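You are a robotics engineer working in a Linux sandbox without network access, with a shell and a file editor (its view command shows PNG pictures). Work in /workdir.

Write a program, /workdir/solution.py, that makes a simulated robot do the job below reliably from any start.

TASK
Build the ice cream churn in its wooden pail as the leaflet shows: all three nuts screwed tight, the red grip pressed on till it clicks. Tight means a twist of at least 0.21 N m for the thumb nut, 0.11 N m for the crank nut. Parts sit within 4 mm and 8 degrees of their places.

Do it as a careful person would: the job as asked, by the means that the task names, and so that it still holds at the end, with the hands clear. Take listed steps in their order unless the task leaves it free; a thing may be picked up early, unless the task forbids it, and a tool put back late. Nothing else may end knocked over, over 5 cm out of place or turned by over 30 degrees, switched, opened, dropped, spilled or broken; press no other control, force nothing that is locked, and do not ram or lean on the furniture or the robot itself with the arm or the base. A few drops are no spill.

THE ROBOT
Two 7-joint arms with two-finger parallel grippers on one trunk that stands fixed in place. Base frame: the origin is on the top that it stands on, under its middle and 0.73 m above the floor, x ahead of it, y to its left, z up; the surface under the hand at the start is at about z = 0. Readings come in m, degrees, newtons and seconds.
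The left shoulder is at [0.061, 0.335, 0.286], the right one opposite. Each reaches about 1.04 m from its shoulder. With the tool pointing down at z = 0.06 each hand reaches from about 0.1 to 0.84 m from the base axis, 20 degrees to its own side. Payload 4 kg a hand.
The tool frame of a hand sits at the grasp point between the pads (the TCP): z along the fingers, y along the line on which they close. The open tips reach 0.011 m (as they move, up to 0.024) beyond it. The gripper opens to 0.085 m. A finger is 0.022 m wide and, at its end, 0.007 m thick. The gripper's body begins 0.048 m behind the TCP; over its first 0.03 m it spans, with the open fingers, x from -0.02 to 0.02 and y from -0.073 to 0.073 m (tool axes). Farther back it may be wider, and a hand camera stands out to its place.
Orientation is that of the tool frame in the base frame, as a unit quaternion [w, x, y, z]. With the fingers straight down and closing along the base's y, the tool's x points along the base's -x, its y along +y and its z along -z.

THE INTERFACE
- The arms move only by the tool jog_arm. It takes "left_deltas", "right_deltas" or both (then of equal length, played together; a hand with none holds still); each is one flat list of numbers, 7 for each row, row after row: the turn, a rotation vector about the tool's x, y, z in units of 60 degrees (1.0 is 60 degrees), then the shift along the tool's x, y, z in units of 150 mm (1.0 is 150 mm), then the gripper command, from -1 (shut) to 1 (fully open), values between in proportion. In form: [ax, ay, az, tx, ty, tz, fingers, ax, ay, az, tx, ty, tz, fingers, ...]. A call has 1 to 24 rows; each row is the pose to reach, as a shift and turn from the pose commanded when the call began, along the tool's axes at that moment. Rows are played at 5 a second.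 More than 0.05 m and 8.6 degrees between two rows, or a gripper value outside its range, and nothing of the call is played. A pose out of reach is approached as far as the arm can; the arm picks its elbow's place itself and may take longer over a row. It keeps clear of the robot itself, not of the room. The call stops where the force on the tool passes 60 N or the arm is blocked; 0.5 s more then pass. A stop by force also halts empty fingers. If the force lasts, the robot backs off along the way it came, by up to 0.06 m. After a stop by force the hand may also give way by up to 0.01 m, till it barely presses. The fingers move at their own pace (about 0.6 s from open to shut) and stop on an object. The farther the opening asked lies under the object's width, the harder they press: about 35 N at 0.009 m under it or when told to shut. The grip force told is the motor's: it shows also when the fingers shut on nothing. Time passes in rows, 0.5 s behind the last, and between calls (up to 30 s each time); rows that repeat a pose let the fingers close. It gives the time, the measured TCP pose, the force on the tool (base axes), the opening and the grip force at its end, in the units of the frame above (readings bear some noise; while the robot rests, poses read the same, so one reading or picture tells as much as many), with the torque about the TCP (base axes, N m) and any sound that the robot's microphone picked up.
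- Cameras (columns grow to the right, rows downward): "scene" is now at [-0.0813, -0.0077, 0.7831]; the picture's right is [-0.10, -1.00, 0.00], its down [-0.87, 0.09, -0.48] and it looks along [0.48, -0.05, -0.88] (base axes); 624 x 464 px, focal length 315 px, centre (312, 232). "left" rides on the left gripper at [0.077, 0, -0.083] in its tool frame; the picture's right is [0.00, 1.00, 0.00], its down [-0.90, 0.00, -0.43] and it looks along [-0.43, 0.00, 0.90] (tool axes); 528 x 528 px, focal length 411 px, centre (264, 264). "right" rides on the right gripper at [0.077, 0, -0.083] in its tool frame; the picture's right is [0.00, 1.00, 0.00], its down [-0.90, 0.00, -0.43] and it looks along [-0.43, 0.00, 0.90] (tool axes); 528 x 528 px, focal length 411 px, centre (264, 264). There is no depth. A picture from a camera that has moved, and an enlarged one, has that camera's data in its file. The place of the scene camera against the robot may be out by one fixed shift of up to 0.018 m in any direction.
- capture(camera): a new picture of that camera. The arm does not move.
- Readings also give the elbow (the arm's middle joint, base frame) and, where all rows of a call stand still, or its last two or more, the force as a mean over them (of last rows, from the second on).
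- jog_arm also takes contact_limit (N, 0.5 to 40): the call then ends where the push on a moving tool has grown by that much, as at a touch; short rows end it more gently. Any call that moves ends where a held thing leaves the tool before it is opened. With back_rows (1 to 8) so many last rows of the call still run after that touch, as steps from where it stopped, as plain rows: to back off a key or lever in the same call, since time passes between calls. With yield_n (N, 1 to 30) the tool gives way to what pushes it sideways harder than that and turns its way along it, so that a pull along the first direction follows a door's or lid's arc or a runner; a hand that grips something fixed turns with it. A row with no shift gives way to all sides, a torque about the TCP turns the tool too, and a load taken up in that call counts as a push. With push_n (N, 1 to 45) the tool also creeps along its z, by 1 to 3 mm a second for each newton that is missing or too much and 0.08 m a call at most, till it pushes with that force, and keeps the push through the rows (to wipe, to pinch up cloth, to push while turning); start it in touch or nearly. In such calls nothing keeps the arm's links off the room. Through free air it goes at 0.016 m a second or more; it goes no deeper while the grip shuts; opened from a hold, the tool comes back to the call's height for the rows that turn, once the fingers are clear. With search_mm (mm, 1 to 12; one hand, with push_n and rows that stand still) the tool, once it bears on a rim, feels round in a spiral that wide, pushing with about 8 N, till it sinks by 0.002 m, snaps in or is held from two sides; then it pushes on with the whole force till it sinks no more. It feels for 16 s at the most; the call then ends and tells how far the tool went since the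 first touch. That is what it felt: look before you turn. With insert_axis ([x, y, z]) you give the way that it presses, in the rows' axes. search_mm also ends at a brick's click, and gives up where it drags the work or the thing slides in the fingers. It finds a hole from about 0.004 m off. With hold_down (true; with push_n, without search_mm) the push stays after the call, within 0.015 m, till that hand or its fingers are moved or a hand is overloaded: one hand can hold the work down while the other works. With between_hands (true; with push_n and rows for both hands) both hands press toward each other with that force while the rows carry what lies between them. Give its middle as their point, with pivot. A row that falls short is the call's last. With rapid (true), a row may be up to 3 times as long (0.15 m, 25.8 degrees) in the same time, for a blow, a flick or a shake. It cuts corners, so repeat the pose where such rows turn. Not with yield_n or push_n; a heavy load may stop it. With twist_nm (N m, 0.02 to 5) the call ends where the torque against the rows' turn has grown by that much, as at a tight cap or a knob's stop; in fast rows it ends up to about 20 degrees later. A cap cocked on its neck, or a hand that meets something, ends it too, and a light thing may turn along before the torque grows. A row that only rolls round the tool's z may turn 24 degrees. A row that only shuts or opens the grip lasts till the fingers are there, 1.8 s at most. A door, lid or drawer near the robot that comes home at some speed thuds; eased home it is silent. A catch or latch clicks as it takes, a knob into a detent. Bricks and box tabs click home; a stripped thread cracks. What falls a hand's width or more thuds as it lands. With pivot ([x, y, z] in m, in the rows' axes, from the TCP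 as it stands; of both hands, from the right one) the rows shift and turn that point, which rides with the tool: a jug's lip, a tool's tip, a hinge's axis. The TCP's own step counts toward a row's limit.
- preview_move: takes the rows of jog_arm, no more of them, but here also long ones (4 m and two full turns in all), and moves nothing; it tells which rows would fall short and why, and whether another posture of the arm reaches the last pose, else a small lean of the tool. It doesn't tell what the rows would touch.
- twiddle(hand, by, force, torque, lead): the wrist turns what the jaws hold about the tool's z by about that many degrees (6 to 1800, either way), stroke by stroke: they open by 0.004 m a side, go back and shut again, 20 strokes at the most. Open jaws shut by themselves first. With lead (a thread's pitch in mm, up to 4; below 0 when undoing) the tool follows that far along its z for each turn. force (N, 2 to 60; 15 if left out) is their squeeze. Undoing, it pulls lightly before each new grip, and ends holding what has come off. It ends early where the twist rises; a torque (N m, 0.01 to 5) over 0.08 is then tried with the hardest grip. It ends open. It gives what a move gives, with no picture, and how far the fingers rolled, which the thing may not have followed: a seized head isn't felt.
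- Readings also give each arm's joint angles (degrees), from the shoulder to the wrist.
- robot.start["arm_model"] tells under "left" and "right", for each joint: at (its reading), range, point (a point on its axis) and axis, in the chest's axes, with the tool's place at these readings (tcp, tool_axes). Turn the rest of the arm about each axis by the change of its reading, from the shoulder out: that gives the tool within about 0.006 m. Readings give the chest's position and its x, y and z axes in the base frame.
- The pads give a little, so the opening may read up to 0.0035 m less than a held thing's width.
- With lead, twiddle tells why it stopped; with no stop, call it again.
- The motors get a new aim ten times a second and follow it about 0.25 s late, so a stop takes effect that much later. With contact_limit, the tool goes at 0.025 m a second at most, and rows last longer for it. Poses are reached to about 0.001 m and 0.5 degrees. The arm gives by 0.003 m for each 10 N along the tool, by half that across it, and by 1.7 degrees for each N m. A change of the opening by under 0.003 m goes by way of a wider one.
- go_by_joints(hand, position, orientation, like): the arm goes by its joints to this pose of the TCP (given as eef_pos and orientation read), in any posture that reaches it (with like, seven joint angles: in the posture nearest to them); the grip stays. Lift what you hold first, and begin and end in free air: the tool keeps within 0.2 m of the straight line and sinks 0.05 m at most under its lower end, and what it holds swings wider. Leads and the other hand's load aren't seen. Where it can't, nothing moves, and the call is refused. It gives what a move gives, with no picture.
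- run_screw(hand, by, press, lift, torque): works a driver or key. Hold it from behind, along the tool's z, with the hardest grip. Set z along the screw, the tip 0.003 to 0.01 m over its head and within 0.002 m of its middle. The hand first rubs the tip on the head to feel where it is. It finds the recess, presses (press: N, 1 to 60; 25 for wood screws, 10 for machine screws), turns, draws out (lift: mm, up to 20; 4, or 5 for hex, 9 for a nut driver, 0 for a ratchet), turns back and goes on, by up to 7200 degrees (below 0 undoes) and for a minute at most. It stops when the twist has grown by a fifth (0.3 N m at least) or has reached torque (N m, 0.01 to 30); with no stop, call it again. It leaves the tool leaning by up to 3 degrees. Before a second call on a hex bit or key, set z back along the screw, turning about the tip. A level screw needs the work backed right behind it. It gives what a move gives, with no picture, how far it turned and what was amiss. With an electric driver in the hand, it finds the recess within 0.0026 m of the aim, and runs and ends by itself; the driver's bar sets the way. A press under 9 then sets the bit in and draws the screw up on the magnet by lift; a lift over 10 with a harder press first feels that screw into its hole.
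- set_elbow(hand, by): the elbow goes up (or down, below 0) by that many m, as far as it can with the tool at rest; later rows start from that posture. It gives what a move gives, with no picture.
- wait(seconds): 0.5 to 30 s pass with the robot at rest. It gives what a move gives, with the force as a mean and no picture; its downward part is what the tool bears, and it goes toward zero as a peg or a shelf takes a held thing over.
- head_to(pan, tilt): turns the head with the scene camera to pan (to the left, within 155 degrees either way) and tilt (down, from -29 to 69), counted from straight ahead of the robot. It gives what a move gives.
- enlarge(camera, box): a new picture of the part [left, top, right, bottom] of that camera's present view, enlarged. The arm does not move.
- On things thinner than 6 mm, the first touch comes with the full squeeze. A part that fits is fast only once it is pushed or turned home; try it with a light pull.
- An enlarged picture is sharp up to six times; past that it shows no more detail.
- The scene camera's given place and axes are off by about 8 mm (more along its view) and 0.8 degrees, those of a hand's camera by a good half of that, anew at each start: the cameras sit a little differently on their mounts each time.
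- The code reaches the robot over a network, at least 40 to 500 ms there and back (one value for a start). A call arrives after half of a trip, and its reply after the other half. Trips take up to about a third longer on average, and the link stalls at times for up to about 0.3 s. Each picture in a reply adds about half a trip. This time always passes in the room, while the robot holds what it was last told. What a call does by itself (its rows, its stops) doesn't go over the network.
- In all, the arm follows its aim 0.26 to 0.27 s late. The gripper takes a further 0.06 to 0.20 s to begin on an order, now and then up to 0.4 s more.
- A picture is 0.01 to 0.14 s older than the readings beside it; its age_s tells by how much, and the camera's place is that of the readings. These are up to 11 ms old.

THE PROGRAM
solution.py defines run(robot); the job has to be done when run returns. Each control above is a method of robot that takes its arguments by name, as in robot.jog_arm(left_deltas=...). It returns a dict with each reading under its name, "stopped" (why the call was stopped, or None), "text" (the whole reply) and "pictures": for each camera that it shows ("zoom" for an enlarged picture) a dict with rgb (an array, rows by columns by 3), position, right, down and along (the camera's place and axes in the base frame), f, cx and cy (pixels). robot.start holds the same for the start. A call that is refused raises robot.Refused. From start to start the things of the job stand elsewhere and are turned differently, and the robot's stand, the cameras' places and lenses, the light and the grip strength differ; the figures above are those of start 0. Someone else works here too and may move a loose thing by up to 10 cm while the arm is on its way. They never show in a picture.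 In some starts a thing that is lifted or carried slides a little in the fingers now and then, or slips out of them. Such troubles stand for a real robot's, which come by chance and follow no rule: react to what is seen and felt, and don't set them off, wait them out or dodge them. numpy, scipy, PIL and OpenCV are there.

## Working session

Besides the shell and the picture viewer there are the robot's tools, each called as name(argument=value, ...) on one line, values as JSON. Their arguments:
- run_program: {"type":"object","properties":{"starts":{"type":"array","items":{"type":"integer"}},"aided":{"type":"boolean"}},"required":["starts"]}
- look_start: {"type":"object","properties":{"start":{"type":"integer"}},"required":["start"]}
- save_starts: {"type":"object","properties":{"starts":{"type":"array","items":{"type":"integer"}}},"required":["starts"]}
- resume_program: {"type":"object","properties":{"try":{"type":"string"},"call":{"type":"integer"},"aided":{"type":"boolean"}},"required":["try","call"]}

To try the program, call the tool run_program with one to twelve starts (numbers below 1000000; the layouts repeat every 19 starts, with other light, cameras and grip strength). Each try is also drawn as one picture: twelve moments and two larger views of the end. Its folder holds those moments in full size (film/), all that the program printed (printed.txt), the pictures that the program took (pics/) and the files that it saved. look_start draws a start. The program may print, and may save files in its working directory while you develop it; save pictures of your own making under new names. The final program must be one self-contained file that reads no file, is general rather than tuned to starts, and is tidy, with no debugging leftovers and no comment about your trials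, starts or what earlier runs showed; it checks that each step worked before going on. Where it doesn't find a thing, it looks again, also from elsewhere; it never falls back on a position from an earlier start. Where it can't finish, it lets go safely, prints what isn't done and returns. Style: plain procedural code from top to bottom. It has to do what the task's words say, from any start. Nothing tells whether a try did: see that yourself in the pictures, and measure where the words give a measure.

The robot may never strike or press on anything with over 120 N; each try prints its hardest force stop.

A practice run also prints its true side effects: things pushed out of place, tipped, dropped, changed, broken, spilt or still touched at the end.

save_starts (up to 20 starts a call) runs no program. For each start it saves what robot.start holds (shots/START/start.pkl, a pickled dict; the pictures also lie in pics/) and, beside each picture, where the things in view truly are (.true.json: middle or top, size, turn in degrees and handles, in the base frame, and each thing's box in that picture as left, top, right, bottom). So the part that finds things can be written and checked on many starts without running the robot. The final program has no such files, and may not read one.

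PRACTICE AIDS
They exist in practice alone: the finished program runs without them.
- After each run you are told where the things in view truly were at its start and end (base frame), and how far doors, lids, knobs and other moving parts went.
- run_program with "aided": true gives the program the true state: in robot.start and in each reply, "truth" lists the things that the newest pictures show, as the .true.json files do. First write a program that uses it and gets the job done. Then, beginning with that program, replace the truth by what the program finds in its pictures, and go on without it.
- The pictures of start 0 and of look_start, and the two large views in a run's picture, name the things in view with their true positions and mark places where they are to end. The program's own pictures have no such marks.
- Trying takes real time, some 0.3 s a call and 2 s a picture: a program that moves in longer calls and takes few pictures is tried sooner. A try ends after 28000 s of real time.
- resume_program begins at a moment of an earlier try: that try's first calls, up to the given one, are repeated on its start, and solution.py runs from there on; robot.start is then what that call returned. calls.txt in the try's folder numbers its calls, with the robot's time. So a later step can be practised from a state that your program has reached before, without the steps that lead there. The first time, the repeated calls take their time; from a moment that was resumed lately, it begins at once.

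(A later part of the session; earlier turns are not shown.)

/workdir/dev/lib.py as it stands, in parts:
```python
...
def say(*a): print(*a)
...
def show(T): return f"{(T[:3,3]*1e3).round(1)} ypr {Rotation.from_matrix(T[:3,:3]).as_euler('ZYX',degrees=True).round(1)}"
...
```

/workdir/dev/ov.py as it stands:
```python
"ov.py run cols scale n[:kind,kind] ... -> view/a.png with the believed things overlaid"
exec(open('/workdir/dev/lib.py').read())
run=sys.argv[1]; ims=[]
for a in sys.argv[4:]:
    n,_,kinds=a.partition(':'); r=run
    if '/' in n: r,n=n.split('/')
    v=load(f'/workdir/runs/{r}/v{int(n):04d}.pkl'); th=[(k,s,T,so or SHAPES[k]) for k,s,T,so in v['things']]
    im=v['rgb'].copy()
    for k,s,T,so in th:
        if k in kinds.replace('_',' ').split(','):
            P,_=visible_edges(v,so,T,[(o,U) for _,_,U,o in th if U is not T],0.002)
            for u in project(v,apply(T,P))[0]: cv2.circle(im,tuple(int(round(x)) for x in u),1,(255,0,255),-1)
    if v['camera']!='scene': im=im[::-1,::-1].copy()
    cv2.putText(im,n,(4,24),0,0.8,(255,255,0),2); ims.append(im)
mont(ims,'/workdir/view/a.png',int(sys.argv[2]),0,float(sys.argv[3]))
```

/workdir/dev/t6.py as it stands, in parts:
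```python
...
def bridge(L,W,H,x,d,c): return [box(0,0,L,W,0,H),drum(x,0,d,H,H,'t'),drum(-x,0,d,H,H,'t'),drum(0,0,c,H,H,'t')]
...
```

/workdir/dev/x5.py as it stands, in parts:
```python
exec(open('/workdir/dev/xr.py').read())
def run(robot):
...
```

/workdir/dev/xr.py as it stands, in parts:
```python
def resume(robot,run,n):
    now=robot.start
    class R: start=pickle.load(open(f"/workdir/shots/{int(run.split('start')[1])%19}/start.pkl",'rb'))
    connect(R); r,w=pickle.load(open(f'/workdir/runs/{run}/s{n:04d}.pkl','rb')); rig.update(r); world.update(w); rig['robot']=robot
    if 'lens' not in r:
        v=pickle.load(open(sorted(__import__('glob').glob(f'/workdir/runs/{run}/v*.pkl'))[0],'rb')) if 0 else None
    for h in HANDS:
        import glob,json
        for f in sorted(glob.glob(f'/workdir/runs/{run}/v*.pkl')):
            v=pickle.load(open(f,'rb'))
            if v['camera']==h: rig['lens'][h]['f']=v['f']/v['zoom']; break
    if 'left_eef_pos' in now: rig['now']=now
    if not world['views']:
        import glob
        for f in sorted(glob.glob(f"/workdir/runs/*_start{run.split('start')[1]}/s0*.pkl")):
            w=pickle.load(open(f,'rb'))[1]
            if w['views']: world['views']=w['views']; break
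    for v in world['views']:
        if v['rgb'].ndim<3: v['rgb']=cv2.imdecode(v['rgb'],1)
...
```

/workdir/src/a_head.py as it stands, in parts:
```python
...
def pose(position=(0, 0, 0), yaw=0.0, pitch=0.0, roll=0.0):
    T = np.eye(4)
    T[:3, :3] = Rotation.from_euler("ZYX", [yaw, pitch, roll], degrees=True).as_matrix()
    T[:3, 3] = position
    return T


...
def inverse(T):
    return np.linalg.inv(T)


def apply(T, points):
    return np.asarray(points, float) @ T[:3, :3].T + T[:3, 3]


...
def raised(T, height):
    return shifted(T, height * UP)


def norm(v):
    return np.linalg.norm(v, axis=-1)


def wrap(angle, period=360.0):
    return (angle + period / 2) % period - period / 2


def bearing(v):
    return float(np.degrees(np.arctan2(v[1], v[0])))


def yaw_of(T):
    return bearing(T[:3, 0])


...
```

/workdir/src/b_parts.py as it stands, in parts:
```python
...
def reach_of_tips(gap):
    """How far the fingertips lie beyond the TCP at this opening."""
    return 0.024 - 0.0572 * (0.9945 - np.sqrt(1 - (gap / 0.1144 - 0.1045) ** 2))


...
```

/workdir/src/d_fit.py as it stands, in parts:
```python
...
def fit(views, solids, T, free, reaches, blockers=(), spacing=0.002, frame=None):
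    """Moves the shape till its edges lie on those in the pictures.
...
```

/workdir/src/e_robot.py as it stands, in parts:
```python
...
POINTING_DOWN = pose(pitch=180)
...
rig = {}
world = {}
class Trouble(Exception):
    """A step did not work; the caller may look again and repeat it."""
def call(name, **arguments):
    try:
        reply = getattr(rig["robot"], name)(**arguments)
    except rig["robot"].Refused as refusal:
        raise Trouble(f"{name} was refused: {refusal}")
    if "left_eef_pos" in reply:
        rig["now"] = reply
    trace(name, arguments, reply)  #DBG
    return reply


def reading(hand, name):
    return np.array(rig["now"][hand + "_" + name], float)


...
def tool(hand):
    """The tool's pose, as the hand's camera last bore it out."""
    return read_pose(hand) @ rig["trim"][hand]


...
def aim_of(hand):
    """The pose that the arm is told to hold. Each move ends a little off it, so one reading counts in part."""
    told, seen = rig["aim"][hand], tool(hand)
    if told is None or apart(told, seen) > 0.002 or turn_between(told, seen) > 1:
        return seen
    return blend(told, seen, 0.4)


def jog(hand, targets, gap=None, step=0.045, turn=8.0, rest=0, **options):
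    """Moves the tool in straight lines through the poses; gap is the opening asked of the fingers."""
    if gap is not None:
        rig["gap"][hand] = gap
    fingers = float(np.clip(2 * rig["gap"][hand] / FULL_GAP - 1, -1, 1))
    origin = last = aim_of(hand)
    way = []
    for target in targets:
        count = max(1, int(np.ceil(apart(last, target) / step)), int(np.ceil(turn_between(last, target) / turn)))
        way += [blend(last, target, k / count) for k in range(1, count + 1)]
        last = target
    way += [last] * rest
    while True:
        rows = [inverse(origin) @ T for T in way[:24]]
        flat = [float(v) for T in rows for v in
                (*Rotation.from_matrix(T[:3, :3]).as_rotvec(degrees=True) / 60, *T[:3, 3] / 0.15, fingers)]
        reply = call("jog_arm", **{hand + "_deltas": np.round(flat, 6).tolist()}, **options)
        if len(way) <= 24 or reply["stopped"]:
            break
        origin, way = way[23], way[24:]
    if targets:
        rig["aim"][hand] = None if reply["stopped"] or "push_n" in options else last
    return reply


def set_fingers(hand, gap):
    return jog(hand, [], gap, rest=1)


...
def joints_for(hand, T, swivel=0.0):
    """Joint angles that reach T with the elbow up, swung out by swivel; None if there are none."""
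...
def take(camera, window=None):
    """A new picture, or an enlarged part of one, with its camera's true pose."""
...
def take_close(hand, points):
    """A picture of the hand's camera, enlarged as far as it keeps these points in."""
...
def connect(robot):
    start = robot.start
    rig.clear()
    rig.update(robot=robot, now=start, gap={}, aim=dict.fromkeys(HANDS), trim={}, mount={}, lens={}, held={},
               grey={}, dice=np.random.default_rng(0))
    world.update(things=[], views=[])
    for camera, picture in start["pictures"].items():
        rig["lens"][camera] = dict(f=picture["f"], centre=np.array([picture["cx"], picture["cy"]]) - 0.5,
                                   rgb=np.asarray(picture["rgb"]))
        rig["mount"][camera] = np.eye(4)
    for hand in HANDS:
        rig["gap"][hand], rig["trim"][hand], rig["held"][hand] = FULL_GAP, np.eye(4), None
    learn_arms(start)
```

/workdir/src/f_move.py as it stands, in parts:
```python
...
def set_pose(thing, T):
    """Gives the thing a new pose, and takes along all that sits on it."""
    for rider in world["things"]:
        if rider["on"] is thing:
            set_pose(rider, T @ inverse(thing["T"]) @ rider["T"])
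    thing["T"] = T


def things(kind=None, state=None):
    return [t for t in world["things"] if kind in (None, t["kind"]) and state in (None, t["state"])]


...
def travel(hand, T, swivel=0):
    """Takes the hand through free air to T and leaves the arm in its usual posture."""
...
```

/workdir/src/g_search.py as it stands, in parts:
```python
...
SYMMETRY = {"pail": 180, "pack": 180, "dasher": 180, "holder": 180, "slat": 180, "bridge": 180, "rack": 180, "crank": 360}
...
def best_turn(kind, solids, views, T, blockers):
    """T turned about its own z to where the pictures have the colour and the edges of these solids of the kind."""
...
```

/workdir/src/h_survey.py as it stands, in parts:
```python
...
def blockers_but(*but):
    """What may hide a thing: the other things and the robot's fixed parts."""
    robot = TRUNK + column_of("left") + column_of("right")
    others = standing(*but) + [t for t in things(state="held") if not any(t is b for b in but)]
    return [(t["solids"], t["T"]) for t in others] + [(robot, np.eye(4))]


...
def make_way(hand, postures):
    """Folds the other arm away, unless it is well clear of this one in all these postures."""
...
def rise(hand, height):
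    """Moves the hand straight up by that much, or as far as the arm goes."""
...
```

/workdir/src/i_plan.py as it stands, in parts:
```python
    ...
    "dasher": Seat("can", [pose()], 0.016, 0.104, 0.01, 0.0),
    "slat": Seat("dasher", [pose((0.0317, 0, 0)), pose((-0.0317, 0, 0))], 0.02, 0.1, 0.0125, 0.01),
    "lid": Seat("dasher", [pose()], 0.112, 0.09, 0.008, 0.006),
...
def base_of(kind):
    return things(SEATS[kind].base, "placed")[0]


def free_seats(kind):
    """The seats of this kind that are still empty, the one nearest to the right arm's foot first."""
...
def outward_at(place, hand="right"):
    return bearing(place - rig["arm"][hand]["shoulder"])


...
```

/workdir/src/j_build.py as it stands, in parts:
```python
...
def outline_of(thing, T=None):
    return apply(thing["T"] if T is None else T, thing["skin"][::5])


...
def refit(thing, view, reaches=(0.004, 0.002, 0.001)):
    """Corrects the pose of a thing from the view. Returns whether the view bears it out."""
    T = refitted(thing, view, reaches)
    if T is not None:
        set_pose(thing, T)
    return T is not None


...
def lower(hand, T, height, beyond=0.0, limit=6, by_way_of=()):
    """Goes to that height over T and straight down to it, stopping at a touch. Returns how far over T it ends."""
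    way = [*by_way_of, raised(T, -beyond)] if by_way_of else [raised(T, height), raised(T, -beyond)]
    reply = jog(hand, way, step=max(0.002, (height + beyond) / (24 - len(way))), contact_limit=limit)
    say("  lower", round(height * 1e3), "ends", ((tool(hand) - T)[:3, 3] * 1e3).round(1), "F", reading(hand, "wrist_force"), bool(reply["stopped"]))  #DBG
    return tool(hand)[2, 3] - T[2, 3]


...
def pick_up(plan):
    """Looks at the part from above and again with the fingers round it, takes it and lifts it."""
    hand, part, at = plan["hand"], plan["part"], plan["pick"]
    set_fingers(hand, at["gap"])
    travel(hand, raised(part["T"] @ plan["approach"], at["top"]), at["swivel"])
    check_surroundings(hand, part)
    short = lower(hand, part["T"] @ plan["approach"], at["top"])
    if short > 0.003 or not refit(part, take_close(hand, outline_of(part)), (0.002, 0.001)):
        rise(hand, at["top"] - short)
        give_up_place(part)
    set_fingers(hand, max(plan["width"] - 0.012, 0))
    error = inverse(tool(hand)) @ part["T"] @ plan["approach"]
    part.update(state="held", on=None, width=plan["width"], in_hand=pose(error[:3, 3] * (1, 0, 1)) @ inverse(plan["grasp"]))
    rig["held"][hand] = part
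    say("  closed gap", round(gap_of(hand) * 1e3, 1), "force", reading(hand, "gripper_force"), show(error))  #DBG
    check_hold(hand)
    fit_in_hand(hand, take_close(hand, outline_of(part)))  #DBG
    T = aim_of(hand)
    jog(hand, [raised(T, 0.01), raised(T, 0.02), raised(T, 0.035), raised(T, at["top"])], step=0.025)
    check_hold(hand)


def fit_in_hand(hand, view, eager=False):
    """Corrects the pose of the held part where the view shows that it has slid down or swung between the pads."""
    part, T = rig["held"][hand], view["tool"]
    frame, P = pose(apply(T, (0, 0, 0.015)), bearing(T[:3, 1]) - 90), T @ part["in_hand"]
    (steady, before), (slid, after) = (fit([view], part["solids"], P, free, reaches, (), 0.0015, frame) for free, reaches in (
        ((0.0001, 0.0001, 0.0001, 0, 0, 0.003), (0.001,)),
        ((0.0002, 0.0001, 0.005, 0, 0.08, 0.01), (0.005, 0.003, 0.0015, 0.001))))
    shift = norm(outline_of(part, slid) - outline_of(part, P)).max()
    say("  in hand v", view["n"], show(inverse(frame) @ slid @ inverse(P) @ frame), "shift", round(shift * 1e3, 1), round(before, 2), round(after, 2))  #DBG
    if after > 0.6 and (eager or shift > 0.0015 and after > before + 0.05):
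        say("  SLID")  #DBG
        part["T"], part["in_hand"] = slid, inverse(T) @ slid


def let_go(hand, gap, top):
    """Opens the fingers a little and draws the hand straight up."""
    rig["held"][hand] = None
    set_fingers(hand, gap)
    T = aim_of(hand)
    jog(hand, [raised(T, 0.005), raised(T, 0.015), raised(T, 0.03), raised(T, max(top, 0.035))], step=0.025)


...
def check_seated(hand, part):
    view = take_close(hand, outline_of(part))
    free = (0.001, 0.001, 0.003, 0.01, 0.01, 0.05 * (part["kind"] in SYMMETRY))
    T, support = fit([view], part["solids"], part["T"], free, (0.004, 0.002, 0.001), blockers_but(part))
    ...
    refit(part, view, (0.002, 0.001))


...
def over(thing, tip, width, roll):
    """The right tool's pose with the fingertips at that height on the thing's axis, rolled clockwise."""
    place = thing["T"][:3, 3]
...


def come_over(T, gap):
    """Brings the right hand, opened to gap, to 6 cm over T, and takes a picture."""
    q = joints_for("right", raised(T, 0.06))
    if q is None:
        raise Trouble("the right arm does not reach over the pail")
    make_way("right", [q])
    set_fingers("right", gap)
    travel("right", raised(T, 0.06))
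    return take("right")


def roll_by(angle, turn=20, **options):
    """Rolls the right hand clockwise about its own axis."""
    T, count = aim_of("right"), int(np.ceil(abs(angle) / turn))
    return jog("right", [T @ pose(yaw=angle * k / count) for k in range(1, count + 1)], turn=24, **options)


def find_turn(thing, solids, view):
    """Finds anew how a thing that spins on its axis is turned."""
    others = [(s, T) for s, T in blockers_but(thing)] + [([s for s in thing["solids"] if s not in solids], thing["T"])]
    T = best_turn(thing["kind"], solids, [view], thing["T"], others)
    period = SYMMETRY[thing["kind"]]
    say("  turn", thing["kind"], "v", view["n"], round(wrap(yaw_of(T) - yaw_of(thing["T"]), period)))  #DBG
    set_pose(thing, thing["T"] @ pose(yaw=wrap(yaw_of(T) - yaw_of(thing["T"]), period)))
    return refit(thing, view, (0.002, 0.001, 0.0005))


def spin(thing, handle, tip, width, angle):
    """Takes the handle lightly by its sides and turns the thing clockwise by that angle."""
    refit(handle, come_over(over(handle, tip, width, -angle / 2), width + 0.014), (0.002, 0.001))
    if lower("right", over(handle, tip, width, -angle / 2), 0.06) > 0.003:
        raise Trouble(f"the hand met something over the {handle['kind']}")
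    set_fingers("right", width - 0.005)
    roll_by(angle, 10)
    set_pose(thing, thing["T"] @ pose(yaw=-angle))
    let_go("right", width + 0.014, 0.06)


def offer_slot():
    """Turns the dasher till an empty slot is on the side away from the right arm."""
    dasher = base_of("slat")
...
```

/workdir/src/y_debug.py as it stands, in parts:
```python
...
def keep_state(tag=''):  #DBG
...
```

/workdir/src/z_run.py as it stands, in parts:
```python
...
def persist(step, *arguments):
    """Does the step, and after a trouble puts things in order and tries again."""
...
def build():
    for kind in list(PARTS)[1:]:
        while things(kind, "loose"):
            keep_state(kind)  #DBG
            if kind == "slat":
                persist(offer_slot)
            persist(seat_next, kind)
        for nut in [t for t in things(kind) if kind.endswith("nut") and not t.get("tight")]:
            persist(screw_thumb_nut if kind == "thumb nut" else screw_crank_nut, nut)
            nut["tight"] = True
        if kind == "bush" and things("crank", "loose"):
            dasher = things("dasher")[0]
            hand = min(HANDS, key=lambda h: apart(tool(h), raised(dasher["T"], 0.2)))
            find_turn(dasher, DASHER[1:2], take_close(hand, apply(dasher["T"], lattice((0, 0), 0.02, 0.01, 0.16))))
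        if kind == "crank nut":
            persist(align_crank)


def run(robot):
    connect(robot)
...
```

```bash
cd /workdir; dev/lg 031_start31 "STATE nuts on" | sed 's/ gap [0-9.]*//' | cut -c1-150
```

```text
[273 545s] STATE nuts on
[277 551s] refit thumb nut v 277 [ 0.42 -0.26] 0.0 sup 0.78 seen 1.0
[278 557s] lower 60 ends [-0.1 0.4 -0.4] F [-0.5 -0.5 0.2] False
[278 557s] target [330.1001 -99.5511 197.6301]
[279 559s] closed p [330. -99.2 197.1] tilt 0.1 F [-0.46, -0.14, 0.16] M [ 0. 0. -0.03] q [ 40. 14. -1. 112. 0. 54. 100.]
[280 562s] rolled p [329.3 -98.1 196.4] tilt 0.3 F [-3.1 -0.8 0.1] M [ 0.13 -0.05 0.03] q [ 96. 54. 104. 114. -52. 86. -38.]
[282 568s] closed p [329.1 -99. 196.2] tilt 0.1 F [0.52, 0.44, 0.29] M [0.01 0.04 0.01] q [ 8. 19. -42. 111. 16. 55. 83.]
[283 572s] rolled p [329.3 -96.5 195.8] tilt 0.4 F [-1.4 -1. -1.6] M [0.08 0.08 0.01] q [ 98. 43. 94. 114. -45. 76. -48.]
[285 578s] closed p [329.9 -99.2 199.1] tilt 0.4 F [1.15, 2.91, 0.87] M [ 0. 0. -0.02] q [ -2. 23. -56. 111. 23. 57. 76.]
[286 581s] rolled p [328.8 -98.6 198.1] tilt 0.4 F [-1.3 3.6 1.3] M [ 0.12 -0.01 0. ] q [ 98. 42. 94. 114. -44. 75. -48.]
[288 588s] closed p [ 329.5 -100.7 198.5] tilt 0.3 F [-2.41, 0.4, 2.73] M [0.04 0.02 0.01] q [ -2. 24. -56. 111. 23. 58. 76.]
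[289 591s] rolled p [329.2 -99.2 197.5] tilt 0.1 F [-3.2 -0.3 3.1] M [0.15 0.04 0.04] q [ 98. 43. 95. 114. -45. 76. -47.]
[291 596s] closed p [ 330. -101. 196.3] tilt 0.3 F [2.11, -1.26, -0.18] M [-0.04 -0.02 0.01] q [ -1. 24. -56. 111. 23. 58. 75.]
[292 600s] rolled p [329.1 -98.4 195.7] tilt 0.1 F [-2.9 -2. 0. ] M [0.05 0.03 0.01] q [ 98. 43. 95. 114. -45. 76. -47.]
[294 605s] closed p [ 329.5 -100. 196.4] tilt 0.2 F [-0.73, -2.0, -0.1] M [0. 0.01 0.01] q [ -2. 24. -56. 111. 23. 58. 75.]
[295 608s] rolled p [328.4 -97.5 195.7] tilt 0.1 F [-3.3 -3.1 -1.5] M [0.06 0.02 0.02] q [ 98. 43. 95. 114. -45. 76. -47.]
[297 614s] closed p [329.7 -99.7 197.1] tilt 0.4 F [-1.39, -1.97, 0.02] M [-0.04 0.05 0.03] q [ -1. 24. -56. 111. 23. 58. 75.]
[298 617s] rolled p [329.8 -97.7 196.4] tilt 0.3 F [-2.7 1.1 0. ] M [0.16 0.04 0.01] q [ 98. 43. 95. 114. -45. 75. -47.]
[300 623s] closed p [330.1 -99.8 198.2] tilt 0.0 F [-0.65, 0.31, 0.51] M [-0.04 0.06 0. ] q [ -2. 23. -56. 111. 23. 58. 76.]
[301 626s] rolled p [329.5 -98.6 197.5] tilt 0.3 F [-2.6 -2.9 -0.3] M [ 0.03 -0.1 0.06] q [ 98. 43. 95. 114. -45. 76. -48.]
[303 632s] closed p [330.1 -99.9 197.7] tilt 0.3 F [0.02, 0.35, 0.43] M [-0.03 0.04 0.01] q [ -2. 24. -56. 111. 23. 58. 76.]
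[304 636s] rolled p [329.5 -97.3 197.1] tilt 0.3 F [-2.8 2.7 -0.5] M [0.01 0.06 0.01] q [ 98. 43. 95. 114. -45. 76. -47.]
[306 641s] closed p [329.5 -99.2 196.9] tilt 0.5 F [0.78, 2.49, -0.3] M [ 0.07 -0.03 -0.04] q [ -2. 24. -56. 111. 23. 58. 76.]
[307 644s] rolled p [327.5 -98.9 196.3] tilt 0.1 F [-3.7 0.1 0.9] M [0.07 0.1 0.02] q [ 98. 43. 95. 115. -45. 76. -48.]
[309 650s] closed p [ 328.9 -100.4 196.8] tilt 0.4 F [-3.55, 0.56, -0.07] M [-0.05 0.11 -0.01] q [ -2. 24. -56. 111. 23. 58. 76.]
[310 653s] < jog_arm {'twist_nm': 0.1} stopped in row 10: the torque grew by the amount asked; the commanded pose is now the measured one
[310 653s] rolled p [ 331.5 -100.2 196.3] tilt 0.1 F [-0.9 -3.4 0.1] M [-0.14 0.06 -0.14] q [ 93. 26. 73. 114. -29. 62. -34.]
[314 658s] < jog_arm {'twist_nm': 0.3} stopped in row 5: the torque grew by the amount asked; the commanded pose is now the measured one
[314 658s] final 6 p [330.6 -98.4 196.8] tilt 0.4 F [-2.6 0.7 1.4] M [-0.1 0.07 -0.01] q [ 93. 27. 74. 114. -30. 62. -39.]
[318 663s] < jog_arm {'twist_nm': 0.3} stopped in row 5: the torque grew by the amount asked; the commanded pose is now the measured one
[318 663s] final 3 p [331.6 -99.3 197.9] tilt 0.2 F [-0.7 -1.3 0.4] M [ 0.05 -0.02 -0.06] q [ 93. 27. 75. 114. -30. 62. -41.]
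[321 665s] seated v 321 [ 1.7 0.1 -2.5] [-0. 0.2 -0.1] 0.95
[321 665s] refit thumb nut v 321 [ 2.51 -1.59] 0.0 sup 1.0 seen 1.0
[322 665s] refit pail v 322 [-0.72 -2.12] -1.9 sup 0.9 seen 0.25
[326 681s] leg right [ 6. -2. -0. 118. 0. 64. 100.] [ 18. -2. 12. 118. 0. 64. 100.]
[328 681s] refit thumb nut v 328 [0.11 0.05] 0.0 sup 0.83 seen 1.0
[329 687s] lower 60 ends [ 0.3 0.3 -0.4] F [ 0.2 -0.5 -0.4] False
[329 687s] target [ 326.6091 -303.117 197.6301]
[330 689s] closed p [ 326.5 -303.1 197.4] tilt 0.2 F [-0.05, 0.49, 0.07] M [ 0.03 -0.02 -0.01] q [ 17. 3. 12. 126. -1. 51. 101.]
[331 695s] rolled p [ 327.2 -302.6 196.8] tilt 0.2 F [-0.5 -0.2 -0.6] M [ 0. -0.05 -0.02] q [ 23. 3. 18. 126. -1. 51. -98.]
[333 700s] closed p [ 327.2 -303.4 197.3] tilt 0.4 F [-0.54, -2.56, 0.83] M [ 0.03 -0.1 -0.04] q [-61. 30. -91. 124. 34. 62. 57.]
[334 706s] rolled p [ 327.4 -302. 196.4] tilt 0.0 F [-0.3 -0.1 -0.3] M [ 0. 0. -0.01] q [ -32. 6. -41. 125. 5. 51. -106.]
[336 712s] closed p [ 327. -302.3 198.3] tilt 0.2 F [-0.09, 0.48, -0.13] M [-0.03 0.02 0.01] q [ -55. 49. -106. 124. 48. 79. 34.]
[337 717s] rolled p [ 327.6 -302.7 197.6] tilt 0.3 F [-0.5 0.2 0.2] M [ 0.04 0.04 -0.02] q [ -43. 8. -53. 124. 8. 51. -109.]
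[339 723s] closed p [ 327.2 -303.6 198.1] tilt 0.3 F [1.38, -1.95, -0.1] M [-0.02 -0.03 -0.01] q [ -55. 50. -107. 124. 49. 80. 34.]
[340 729s] rolled p [ 327.6 -301.9 197.4] tilt 0.1 F [1.2 0.7 0.2] M [0. 0. 0.03] q [ -44. 8. -54. 124. 8. 51. -109.]
[342 734s] closed p [ 327.1 -303. 198.1] tilt 0.3 F [-1.3, -2.07, 0.67] M [-0.02 -0.06 0. ] q [ -54. 51. -107. 124. 49. 81. 33.]
[343 740s] rolled p [ 327.4 -302.6 197.2] tilt 0.2 F [-0.4 -3.2 0.2] M [ 0. -0.02 0.01] q [ -44. 8. -54. 124. 8. 51. -109.]
[345 745s] closed p [ 327.3 -303.6 198. ] tilt 0.1 F [-0.29, -0.04, 0.41] M [-0.01 0. 0.03] q [ -53. 53. -108. 124. 50. 82. 31.]
[346 751s] rolled p [ 327.6 -301.9 197.3] tilt 0.2 F [0.5 0.4 0.3] M [ 0.01 -0.03 0. ] q [ -46. 8. -56. 125. 8. 51. -109.]
[348 757s] closed p [ 327.3 -303.4 197.3] tilt 0.6 F [1.18, -2.6, 0.34] M [-0.05 -0.03 0.03] q [ -52. 53. -108. 124. 50. 83. 30.]
[349 762s] rolled p [ 327.7 -301.7 196.9] tilt 0.1 F [ 0.2 0. -0.6] M [0.01 0.01 0.02] q [ -46. 8. -56. 125. 9. 51. -110.]
[351 768s] closed p [ 327.2 -302.1 198. ] tilt 0.4 F [-3.48, -1.57, 1.74] M [-0.05 -0.06 0.03] q [ -52. 54. -109. 124. 50. 84. 30.]
[352 774s] rolled p [ 327.9 -303.3 197.3] tilt 0.4 F [-0.1 0.2 -0.6] M [-0.01 0.03 0.05] q [ -46. 8. -56. 124. 9. 52. -110.]
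[354 779s] closed p [ 327.7 -305. 198.1] tilt 0.3 F [0.56, -3.39, 0.76] M [-0.03 -0.02 0. ] q [ -55. 50. -106. 124. 49. 80. 34.]
[355 785s] rolled p [ 327.9 -300.7 197.2] tilt 0.2 F [1.4 0.4 1.4] M [ 0. -0.05 0. ] q [ -44. 8. -54. 125. 8. 51. -109.]
[357 790s] closed p [ 327.2 -301.9 198.2] tilt 0.3 F [-0.79, -3.73, 0.45] M [-0.05 0. 0.02] q [ -53. 51. -107. 124. 49. 81. 32.]
[358 796s] rolled p [ 327.9 -303.7 197.5] tilt 0.2 F [-2. -3.1 1. ] M [-0.02 -0.05 0.02] q [ -44. 8. -54. 124. 8. 51. -109.]
[360 802s] closed p [ 327.9 -304.7 197.8] tilt 0.2 F [0.26, -0.05, 0.13] M [-0.02 0.01 -0.03] q [ -54. 53. -108. 124. 50. 82. 32.]
[361 807s] < jog_arm {'twist_nm': 0.1, 'yield_n': 2} stopped in row 9: the torque grew by the amount asked; the commanded pose is now the measured one
[361 807s] rolled p [ 327. -301.1 197.2] tilt 0.3 F [ 0.3 -1.2 0. ] M [ 0.02 -0.03 -0.03] q [-52. 10. -63. 124. 11. 51. -82.]
[365 812s] < jog_arm {'twist_nm': 0.3} stopped in row 8: the torque grew by the amount asked; the commanded pose is now the measured one
[365 812s] final 25 p [ 328.1 -301.2 196.6] tilt 0.1 F [0.4 0. 0.6] M [-0.01 0.02 -0.14] q [ -45. 8. -56. 125. 9. 51. -105.]
[369 817s] < jog_arm {'twist_nm': 0.3} stopped in row 4: the torque grew by the amount asked; the commanded pose is now the measured one
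[369 817s] final 2 p [ 327.8 -301.3 197.6] tilt 0.1 F [ 0.3 -0.7 -0.1] M [ 0. 0.03 -0.13] q [ -44. 8. -55. 124. 8. 51. -106.]
[372 820s] seated v 372 [ 0.4 0.5 -0.1] [ 0. -0.1 -0.1] 1.0
[372 820s] refit thumb nut v 372 [ 0.68 -0.16] 0.0 sup 1.0 seen 1.0
[373 820s] refit pail v 373 [ 0.32 -0.22] 0.1 sup 0.97 seen 0.3
[373 820s] STATE tight
```

```bash
cd /workdir && cat > dev/ed.py <<'EOF'
def sub(f,a,b,n=1):
    s=open(f).read(); assert s.count(a)>=1,(f,a); open(f,'w').write(s.replace(a,b) if n==0 else s.replace(a,b,n))
def between(f,a,b,new):
    s=open(f).read(); i=s.index(a); j=s.index(b,i) if b else len(s); open(f,'w').write(s[:i]+new+s[j:])
EOF
python3 - <<'EOF'
exec(open('/workdir/dev/ed.py').read())
f='src/j_build.py'
between(f,'def come_over',None,'''def come_over(T, gap):
    """Brings the right hand, opened to gap, to 6 cm over T."""
    q = joints_for("right", raised(T, 0.06))
    if q is None:
        raise Trouble("the right arm does not reach over the pail")
    make_way("right", [q])
    set_fingers("right", gap)
    travel("right", raised(T, 0.06))


def come_round(thing, tip, width, roll):
    """Looks at the thing from above and lowers the open right hand round it."""
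    come_over(over(thing, tip, width, roll), width + 0.013)
    refit(things("pail")[0], take("right"))
    if not refit(thing, take_close("right", outline_of(thing)), (0.002, 0.001)):
        raise Trouble(f"the {thing['kind']} is not to be seen in its place")
    if lower("right", over(thing, tip, width, roll), 0.06) > 0.003:
        rise("right", 0.06)
        raise Trouble(f"the hand met something over the {thing['kind']}")


def roll_by(angle, gap=None, turn=23, pause=0, **options):
    """Rolls the right hand clockwise about its own axis, giving way sideways. Returns whether a twist stopped it."""
    T, count = aim_of("right"), int(np.ceil(abs(angle) / turn))
    way = [T] * pause + [T @ pose(yaw=angle * k / count) for k in range(1, count + 1)]
    reply = jog("right", way, gap, turn=24, yield_n=2, **options)
    return "torque grew" in (reply["stopped"] or "")


def find_turn(thing, solids, view):
    """Finds anew how a thing that spins on its axis is turned."""
    others = blockers_but(thing) + [([s for s in thing["solids"] if s not in solids], thing["T"])]
    T = best_turn(thing["kind"], solids, [view], thing["T"], others)
    period = SYMMETRY[thing["kind"]]
    say("  turn", thing["kind"], "v", view["n"], round(wrap(yaw_of(T) - yaw_of(thing["T"]), period)))  #DBG
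    set_pose(thing, thing["T"] @ pose(yaw=wrap(yaw_of(T) - yaw_of(thing["T"]), period)))
    return refit(thing, view, (0.002, 0.001))


def offer_slot():
    """Turns the dasher till an empty slot is on the side away from the right arm, and centres it in the can."""
    dasher, can = base_of("slat"), base_of("dasher")
    for _ in range(4):
        place = dasher["T"][:3, 3]
        angle = wrap(bearing(free_seats("slat")[0][:3, 3] - place) - outward_at(place))
        if abs(angle) < 25:
            return
        come_round(dasher, 0.135, 0.0137, -angle / 2)
        set_fingers("right", 0)
        jog("right", [raised(aim_of("right"), 0.002)])
        roll_by(angle)
        set_pose(dasher, pose((*can["T"][:2, 3], place[2]), yaw_of(dasher["T"]) - angle))
        take("right")
        lower("right", over(dasher, 0.135, 0.0137, angle / 2), 0.002, 0.001)
        let_go("right", 0.027, 0.06)
        refit(dasher, take_close("right", outline_of(dasher)))
    raise Trouble("the dasher does not turn")


# For each nut: its width, the height of its foot when tight, the push on it while it runs down, the twist that tells
# that it is down, and the twist to end with. The dasher spins freely unless it is pressed on its pivot.
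Nut = collections.namedtuple("Nut", "width height push snug tight")
NUTS = {"thumb nut": Nut(0.0296, 0.165, 0, 0.1, 0.27), "crank nut": Nut(0.028, 0.1875, 11, 0.08, 0.14)}
STROKE = 200


def stroke(nut, push, torque, turn):
    """Grips the nut, turns it till the twist has grown by torque, and lets go. Returns the angle at which it stopped."""
    hand, size = "right", NUTS[nut["kind"]]
    here = aim_of(hand)
    level = pose((*here[:2, 3], size.height + 0.008 + reach_of_tips(size.width)), yaw_of(here @ POINTING_DOWN))
    jog(hand, [level @ POINTING_DOWN], 0, rest=3, yield_n=2)
    pushing = dict(push_n=push) if push else {}
    if push:
        jog(hand, [], rest=3, **pushing)
    first = aim_of(hand)
    stopped = roll_by(min(STROKE, 18 * turn), turn=turn, twist_nm=torque, **pushing)
    turned = (yaw_of(first) - yaw_of(tool(hand)) + 20) % 360 - 20
    say("  stroke", push, torque, "p", (first[:3, 3] * 1e3).round(1), (tool(hand)[:3, 3] * 1e3).round(1), "turned", round(turned), stopped, "F", reading(hand, "wrist_force"), "Mz", reading(hand, "moment")[2], "q", reading(hand, "joint angles")[[2, 6]].round())  #DBG
    if push and not stopped:
        jog(hand, [raised(aim_of(hand), push * 0.0003)])
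    set_fingers(hand, size.width + 0.013)
    roll_by(-turned)
    return turned if stopped else None


def screw(nut):
    """Runs the nut down its thread, then tightens it till it bears the full twist without turning on."""
    size = NUTS[nut["kind"]]
    come_round(nut, size.height + 0.008 - nut["T"][2, 3], size.width, -STROKE / 2)
    for _ in range(16):
        if stroke(nut, size.push, size.snug, 23) is not None:
            break
    push, tight = size.push and size.push + 3, False
    for _ in range(8):
        turned = stroke(nut, push, size.tight, 4)
        tight = turned is not None and turned < 15
        if tight:
            break
        push += 2 * (push > 0 and turned is None)
    let_go("right", size.width + 0.013, 0.06)
    refit(things("pail")[0], take("right"))
    nut["T"] = raised(nut["T"], size.height - nut["T"][2, 3])
    check_seated("right", nut)
    if not tight:
        raise Trouble(f"the {nut['kind']} does not tighten")
    nut["tight"] = True


def align_crank():
    """Spins the crank by its nut, the way that tightens, till it lies along the bridge."""
    crank, nut = things("crank")[0], things("crank nut")[0]
    width = NUTS["crank nut"].width
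    for _ in range(4):
        come_over(over(nut, 0.02, width, 0), width + 0.013)
        find_turn(crank, crank["solids"], take("right"))
        angle = yaw_of(crank["T"]) - yaw_of(things("bridge")[0]["T"])
        if abs(wrap(angle, 180)) < 4:
            return
        come_round(nut, 0.008, width, -angle % 180 / 2 - 90)
        jog("right", [], 0, rest=3, yield_n=2)
        roll_by(angle % 180)
        set_pose(crank, crank["T"] @ pose(yaw=-(angle % 180)))
        let_go("right", width + 0.013, 0.06)
    raise Trouble("the crank does not come to lie along the bridge")


def press_grip():
    """Presses on the grip with the closed fingertips till it clicks."""
    grip = things("grip")[0]
    for push in (10, 20, 30):
        if world["clicked"]:
            return
        come_over(over(grip, 0.046, 0, 0), 0)
        refit(grip, take_close("right", outline_of(grip)), (0.002, 0.001))
        lower("right", over(grip, 0.046, 0, 0), 0.06, 0.008, push)
        rise("right", 0.06)
    if not world["clicked"]:
        raise Trouble("the grip does not click")
''')
between(f,'def fit_in_hand','def let_go','''def fit_in_hand(hand, view, jammed=False):
    """Corrects the pose of the held part where the view shows that it has slid or swung between the pads."""
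    part, T = rig["held"][hand], view["tool"]
    frame, P = pose(apply(T, (0, 0, 0.015)), bearing(T[:3, 1]) - 90), T @ part["in_hand"]
    (_, before), (slid, after) = (fit([view], part["solids"], P, free, reaches, (), 0.0015, frame) for free, reaches in (
        ((0.0001, 0.0001, 0.0001, 0, 0, 0.003), (0.001,)),
        ((0.0002, 0.0001, 0.005, 0, 0.08, 0.01), (0.005, 0.003, 0.0015, 0.001))))
    shifts = outline_of(part, slid) - outline_of(part, P)
    aside, down = norm(shifts[:, :2]).max(), -shifts[:, 2].min()
    say("  in hand v", view["n"], show(inverse(frame) @ slid @ inverse(P) @ frame), "shift", round(aside * 1e3, 1), round(before, 2), round(after, 2))  #DBG
    if after > max(0.6, before - 0.03) and (aside > (0.001 if jammed else 0.0025) or down > 0.0015 or after > before + 0.15):
        say("  SLID")  #DBG
        part["T"], part["in_hand"] = slid, inverse(T) @ slid


''')
sub(f,'''    fit_in_hand(hand, take_close(hand, outline_of(part)))  #DBG
''','')
sub('src/i_plan.py','0.02, 0.1, 0.0125, 0.01)','0.02, 0.1, 0.0125, 0.012)')
sub('src/e_robot.py','''None if reply["stopped"] or "push_n" in options else last''','''None if reply["stopped"] or {"push_n", "yield_n"} & set(options) else last''')
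sub('src/e_robot.py','''        rig["now"] = reply
''','''        rig["now"] = reply
    world["clicked"] |= "snap" in reply["text"]
''')
sub('src/e_robot.py','world.update(things=[], views=[])','world.update(things=[], views=[], clicked=False)')
f='src/z_run.py'
sub(f,'''            persist(screw_thumb_nut if kind == "thumb nut" else screw_crank_nut, nut)
            nut["tight"] = True
''','''            keep_state("screw")  #DBG
            persist(screw, nut)
''')
sub(f,'''            persist(align_crank)
''','''            persist(align_crank)
            world["clicked"] = False
    persist(press_grip)
''')
sub('dev/xr.py',"world.update(w);","world.update(w); world.setdefault('clicked',False);")
EOF
cat > dev/x6.py <<'EOF'
exec(open('/workdir/dev/xr.py').read())
def run(robot):
    resume(robot,*eval(open('/workdir/dev/resume.txt').read()))
    try: build()
    except Trouble as t: print('Not finished',t)
    say('END')
EOF
echo "'031_start31',373" > dev/resume.txt; python3 dev/build.py dev/x6.py; tail -1 runs/031_start31/calls.txt
```

```text
1884 lines
373 819.9 s capture
```

resume_program(try="031_start31", call=373, aided=true)

```text
start 31: the program ran to its end; ended at 1190 s after 181 calls; force stops 0; side effects: none; picture: runs/032_start31/film.png
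truly, at the start (base frame, m): churn pail middle [0.33, -0.2, 0.089], turned -90.0 degrees; freezer pack middle [0.362, 0.1, 0.048], turned 156.0 degrees; freezer pack middle [0.451, -0.139, 0.048], turned -91.0 degrees; freezer pack middle [0.198, -0.22, 0.048], turned -143.0 degrees; freezer pack middle [0.515, -0.188, 0.048], turned -83.0 degrees; freezer pack middle [0.457, -0.263, 0.048], turned 99.0 degrees; freezer pack middle [0.52, -0.276, 0.048], turned -90.0 degrees; scraper slat middle [0.483, 0.118, 0.054], turned -15.0 degrees; scraper slat middle [0.473, 0.08, 0.054], turned -15.0 degrees; churn can middle [0.33, 0.006, 0.054], turned 94.0 degrees; churn dasher middle [0.458, -0.011, 0.093], turned -92.0 degrees; can lid middle [0.246, -0.514, 0.014], turned -95.0 degrees; churn bridge middle [0.339, -0.35, 0.008], turned 0.0 degrees; bearing bush middle [0.564, 0.08, 0.01], turned 38.0 degrees; churn crank middle [0.368, -0.43, 0.023], turned 95.0 degrees; thumb nut middle [0.245, 0.032, 0.009], turned 97.0 degrees
truly, at the end (base frame, m): churn pail middle [0.33, -0.201, 0.089], turned -91.0 degrees; freezer pack middle [0.362, -0.259, 0.06], turned -151.0 degrees; freezer pack middle [0.363, -0.146, 0.06], turned 148.0 degrees; freezer pack middle [0.395, -0.202, 0.06], turned -90.0 degrees; freezer pack middle [0.265, -0.2, 0.06], turned -92.0 degrees; freezer pack middle [0.297, -0.257, 0.06], turned -31.0 degrees; freezer pack middle [0.298, -0.144, 0.06], turned -152.0 degrees; churn can middle [0.33, -0.201, 0.066], turned 108.0 degrees; can lid middle [0.331, -0.201, 0.126], turned -27.0 degrees; churn bridge middle [0.33, -0.201, 0.158], turned 89.0 degrees; bearing bush middle [0.331, -0.201, 0.163], turned -17.0 degrees; churn crank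 middle [0.331, -0.171, 0.194], turned 91.0 degrees; thumb nut middle [0.328, -0.302, 0.174], turned 15.0 degrees; thumb nut middle [0.332, -0.1, 0.174], turned 11.0 degrees; crank nut middle [0.331, -0.201, 0.2], turned -137.0 degrees; crank grip middle [0.33, -0.138, 0.203], turned 93.0 degrees
```

```bash
cd /workdir; dev/lg 032_start31 "PLAN crank nut" | grep -v "in hand\|refit\|torque grew\|leg" | cut -c1-160
```

```text
[408 886s] PLAN crank nut right 0.0 at [ 417.1 -511.2 0. ] [-0. 0. 0.] grasp [ 0. -0. 28.7] ypr [150. -0. -0.] 
[413 897s] lower 80 ends [-0.4 -0.4 -0.8] F [-0.5 0.1 -0.8] False
[415 899s] closed gap 27.9 force 23.7 [ 0.1 -0.1 -0.5] [ 0.2 -0.1 -0. ]
[421 907s] < jog_arm {'contact_limit': 6} stopped in row 10: TOUCH
[421 907s] lower 19 ends [ 0.6 -0.7 6.2] F [-0.5 -0.1 -0.3] True
[424 911s] lower 19 ends [-0.8 0.5 -0. ] F [ 0.5 -0.8 5.4] False
[427 914s] seated v 427 [-0.6 -0.2 1.4] [ 0. -0. -0.] 0.99
[427 914s] STATE screw
[432 927s] lower 60 ends [-0. -0.4 0.3] F [-0.4 -0.9 0.2] False
[435 935s] stroke 11 0.08 p [ 331.5 -201.5 219.3] [ 332. -200.7 218.2] turned 200 False F [-0.7 -0.4 8.9] Mz 0.01 q [ 6. -99.]
[441 951s] stroke 11 0.08 p [ 331.6 -201.3 217.4] [ 332.2 -200.3 216.8] turned 200 False F [-1.8 -0.3 12. ] Mz 0.06 q [ 4. -99.]
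[447 967s] stroke 11 0.08 p [ 331.3 -200.6 217.8] [ 332.1 -199.9 217.1] turned 200 False F [-1.9 -0.6 11.4] Mz 0.0 q [ 3. -100.]
[453 983s] stroke 11 0.08 p [ 331. -200.7 217.9] [ 331.6 -199.8 216.5] turned 200 False F [-1.3 -0.8 10.8] Mz -0.02 q [ 2. -100.]
[459 999s] stroke 11 0.08 p [ 331.1 -200.8 216.2] [ 331.8 -199.8 215.6] turned 200 False F [-0.4 -1. 10.8] Mz 0.03 q [ 1. -100.]
[465 1016s] stroke 11 0.08 p [ 330.7 -201.3 217.8] [ 331.7 -200.4 217.3] turned 200 False F [-0.7 -2. 11.5] Mz 0.0 q [ 0. -100.]
[471 1032s] stroke 11 0.08 p [ 331.2 -201.2 217.9] [ 331.7 -200. 217.4] turned 199 False F [-1.1 -1.6 9.4] Mz 0.01 q [ -0. -100.]
[477 1048s] stroke 11 0.08 p [ 331.1 -201.2 216.2] [ 331.5 -201.3 214.4] turned 200 False F [-0.8 -2.3 11.8] Mz 0.03 q [ -0. -101.]
[483 1064s] stroke 11 0.08 p [ 331.1 -202.6 216.5] [ 330.5 -201.3 215.9] turned 200 False F [ 0.3 0.8 11. ] Mz 0.04 q [ -1. -101.]
[489 1081s] stroke 11 0.08 p [ 330.6 -201.5 217. ] [ 331.4 -201.1 216.3] turned 200 False F [-0.3 -2. 11.2] Mz 0.03 q [ -1. -100.]
[495 1096s] stroke 11 0.08 p [ 331.4 -201.8 216.6] [ 330.7 -200. 216. ] turned 145 True F [ 0.1 0. -0.1] Mz 0.0 q [ -6. -46.]
[500 1105s] stroke 14 0.14 p [ 330.9 -200.8 217.9] [ 330.7 -200.6 216.8] turned 9 True F [-0.6 -0.4 0.7] Mz 0.0 q [-17. 87.]
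[506 1110s] seated v 506 [ 0.6 0.3 -0.9] [-0. 0.1 -0. ] 0.99
[509 1116s] turn crank v 509 0
[514 1128s] lower 60 ends [0.3 0.4 0.1] F [ 1.1 -0.6 0.6] False
[521 1140s] turn crank v 521 3
[526 1149s] lower 60 ends [-0.4 -0.5 -0.1] F [-0.3 -0.2 -1. ] False
[533 1156s] turn crank v 533 0
[533 1156s] STATE grip
[533 1156s] PLAN grip right 0.2 at [ 507.6 -364.9 0. ] [0. 0. 0.] grasp [ 0. -0. 45.] ypr [180. -0. 0.] 
[537 1166s] lower 80 ends [-1. -0.4 -1.1] F [ 0.6 -0.2 -1.1] False
[539 1167s] closed gap 25.0 force 24.3 [ 0.9 -0.3 -0.3] [0. 0.1 0.2]
[546 1179s] lower 48 ends [-0.7 0.7 -0.2] F [0.4 1.4 2.8] False
[549 1182s] seated v 549 [0.3 1. 1.1] [ 0. -0.1 -0.4] 0.94
[553 1189s] < jog_arm {'contact_limit': 10} heard: snap
[553 1189s] lower 60 ends [ 0.5 1.6 -5.2] F [-0.9 3. 6.9] False
[554 1190s] END
```

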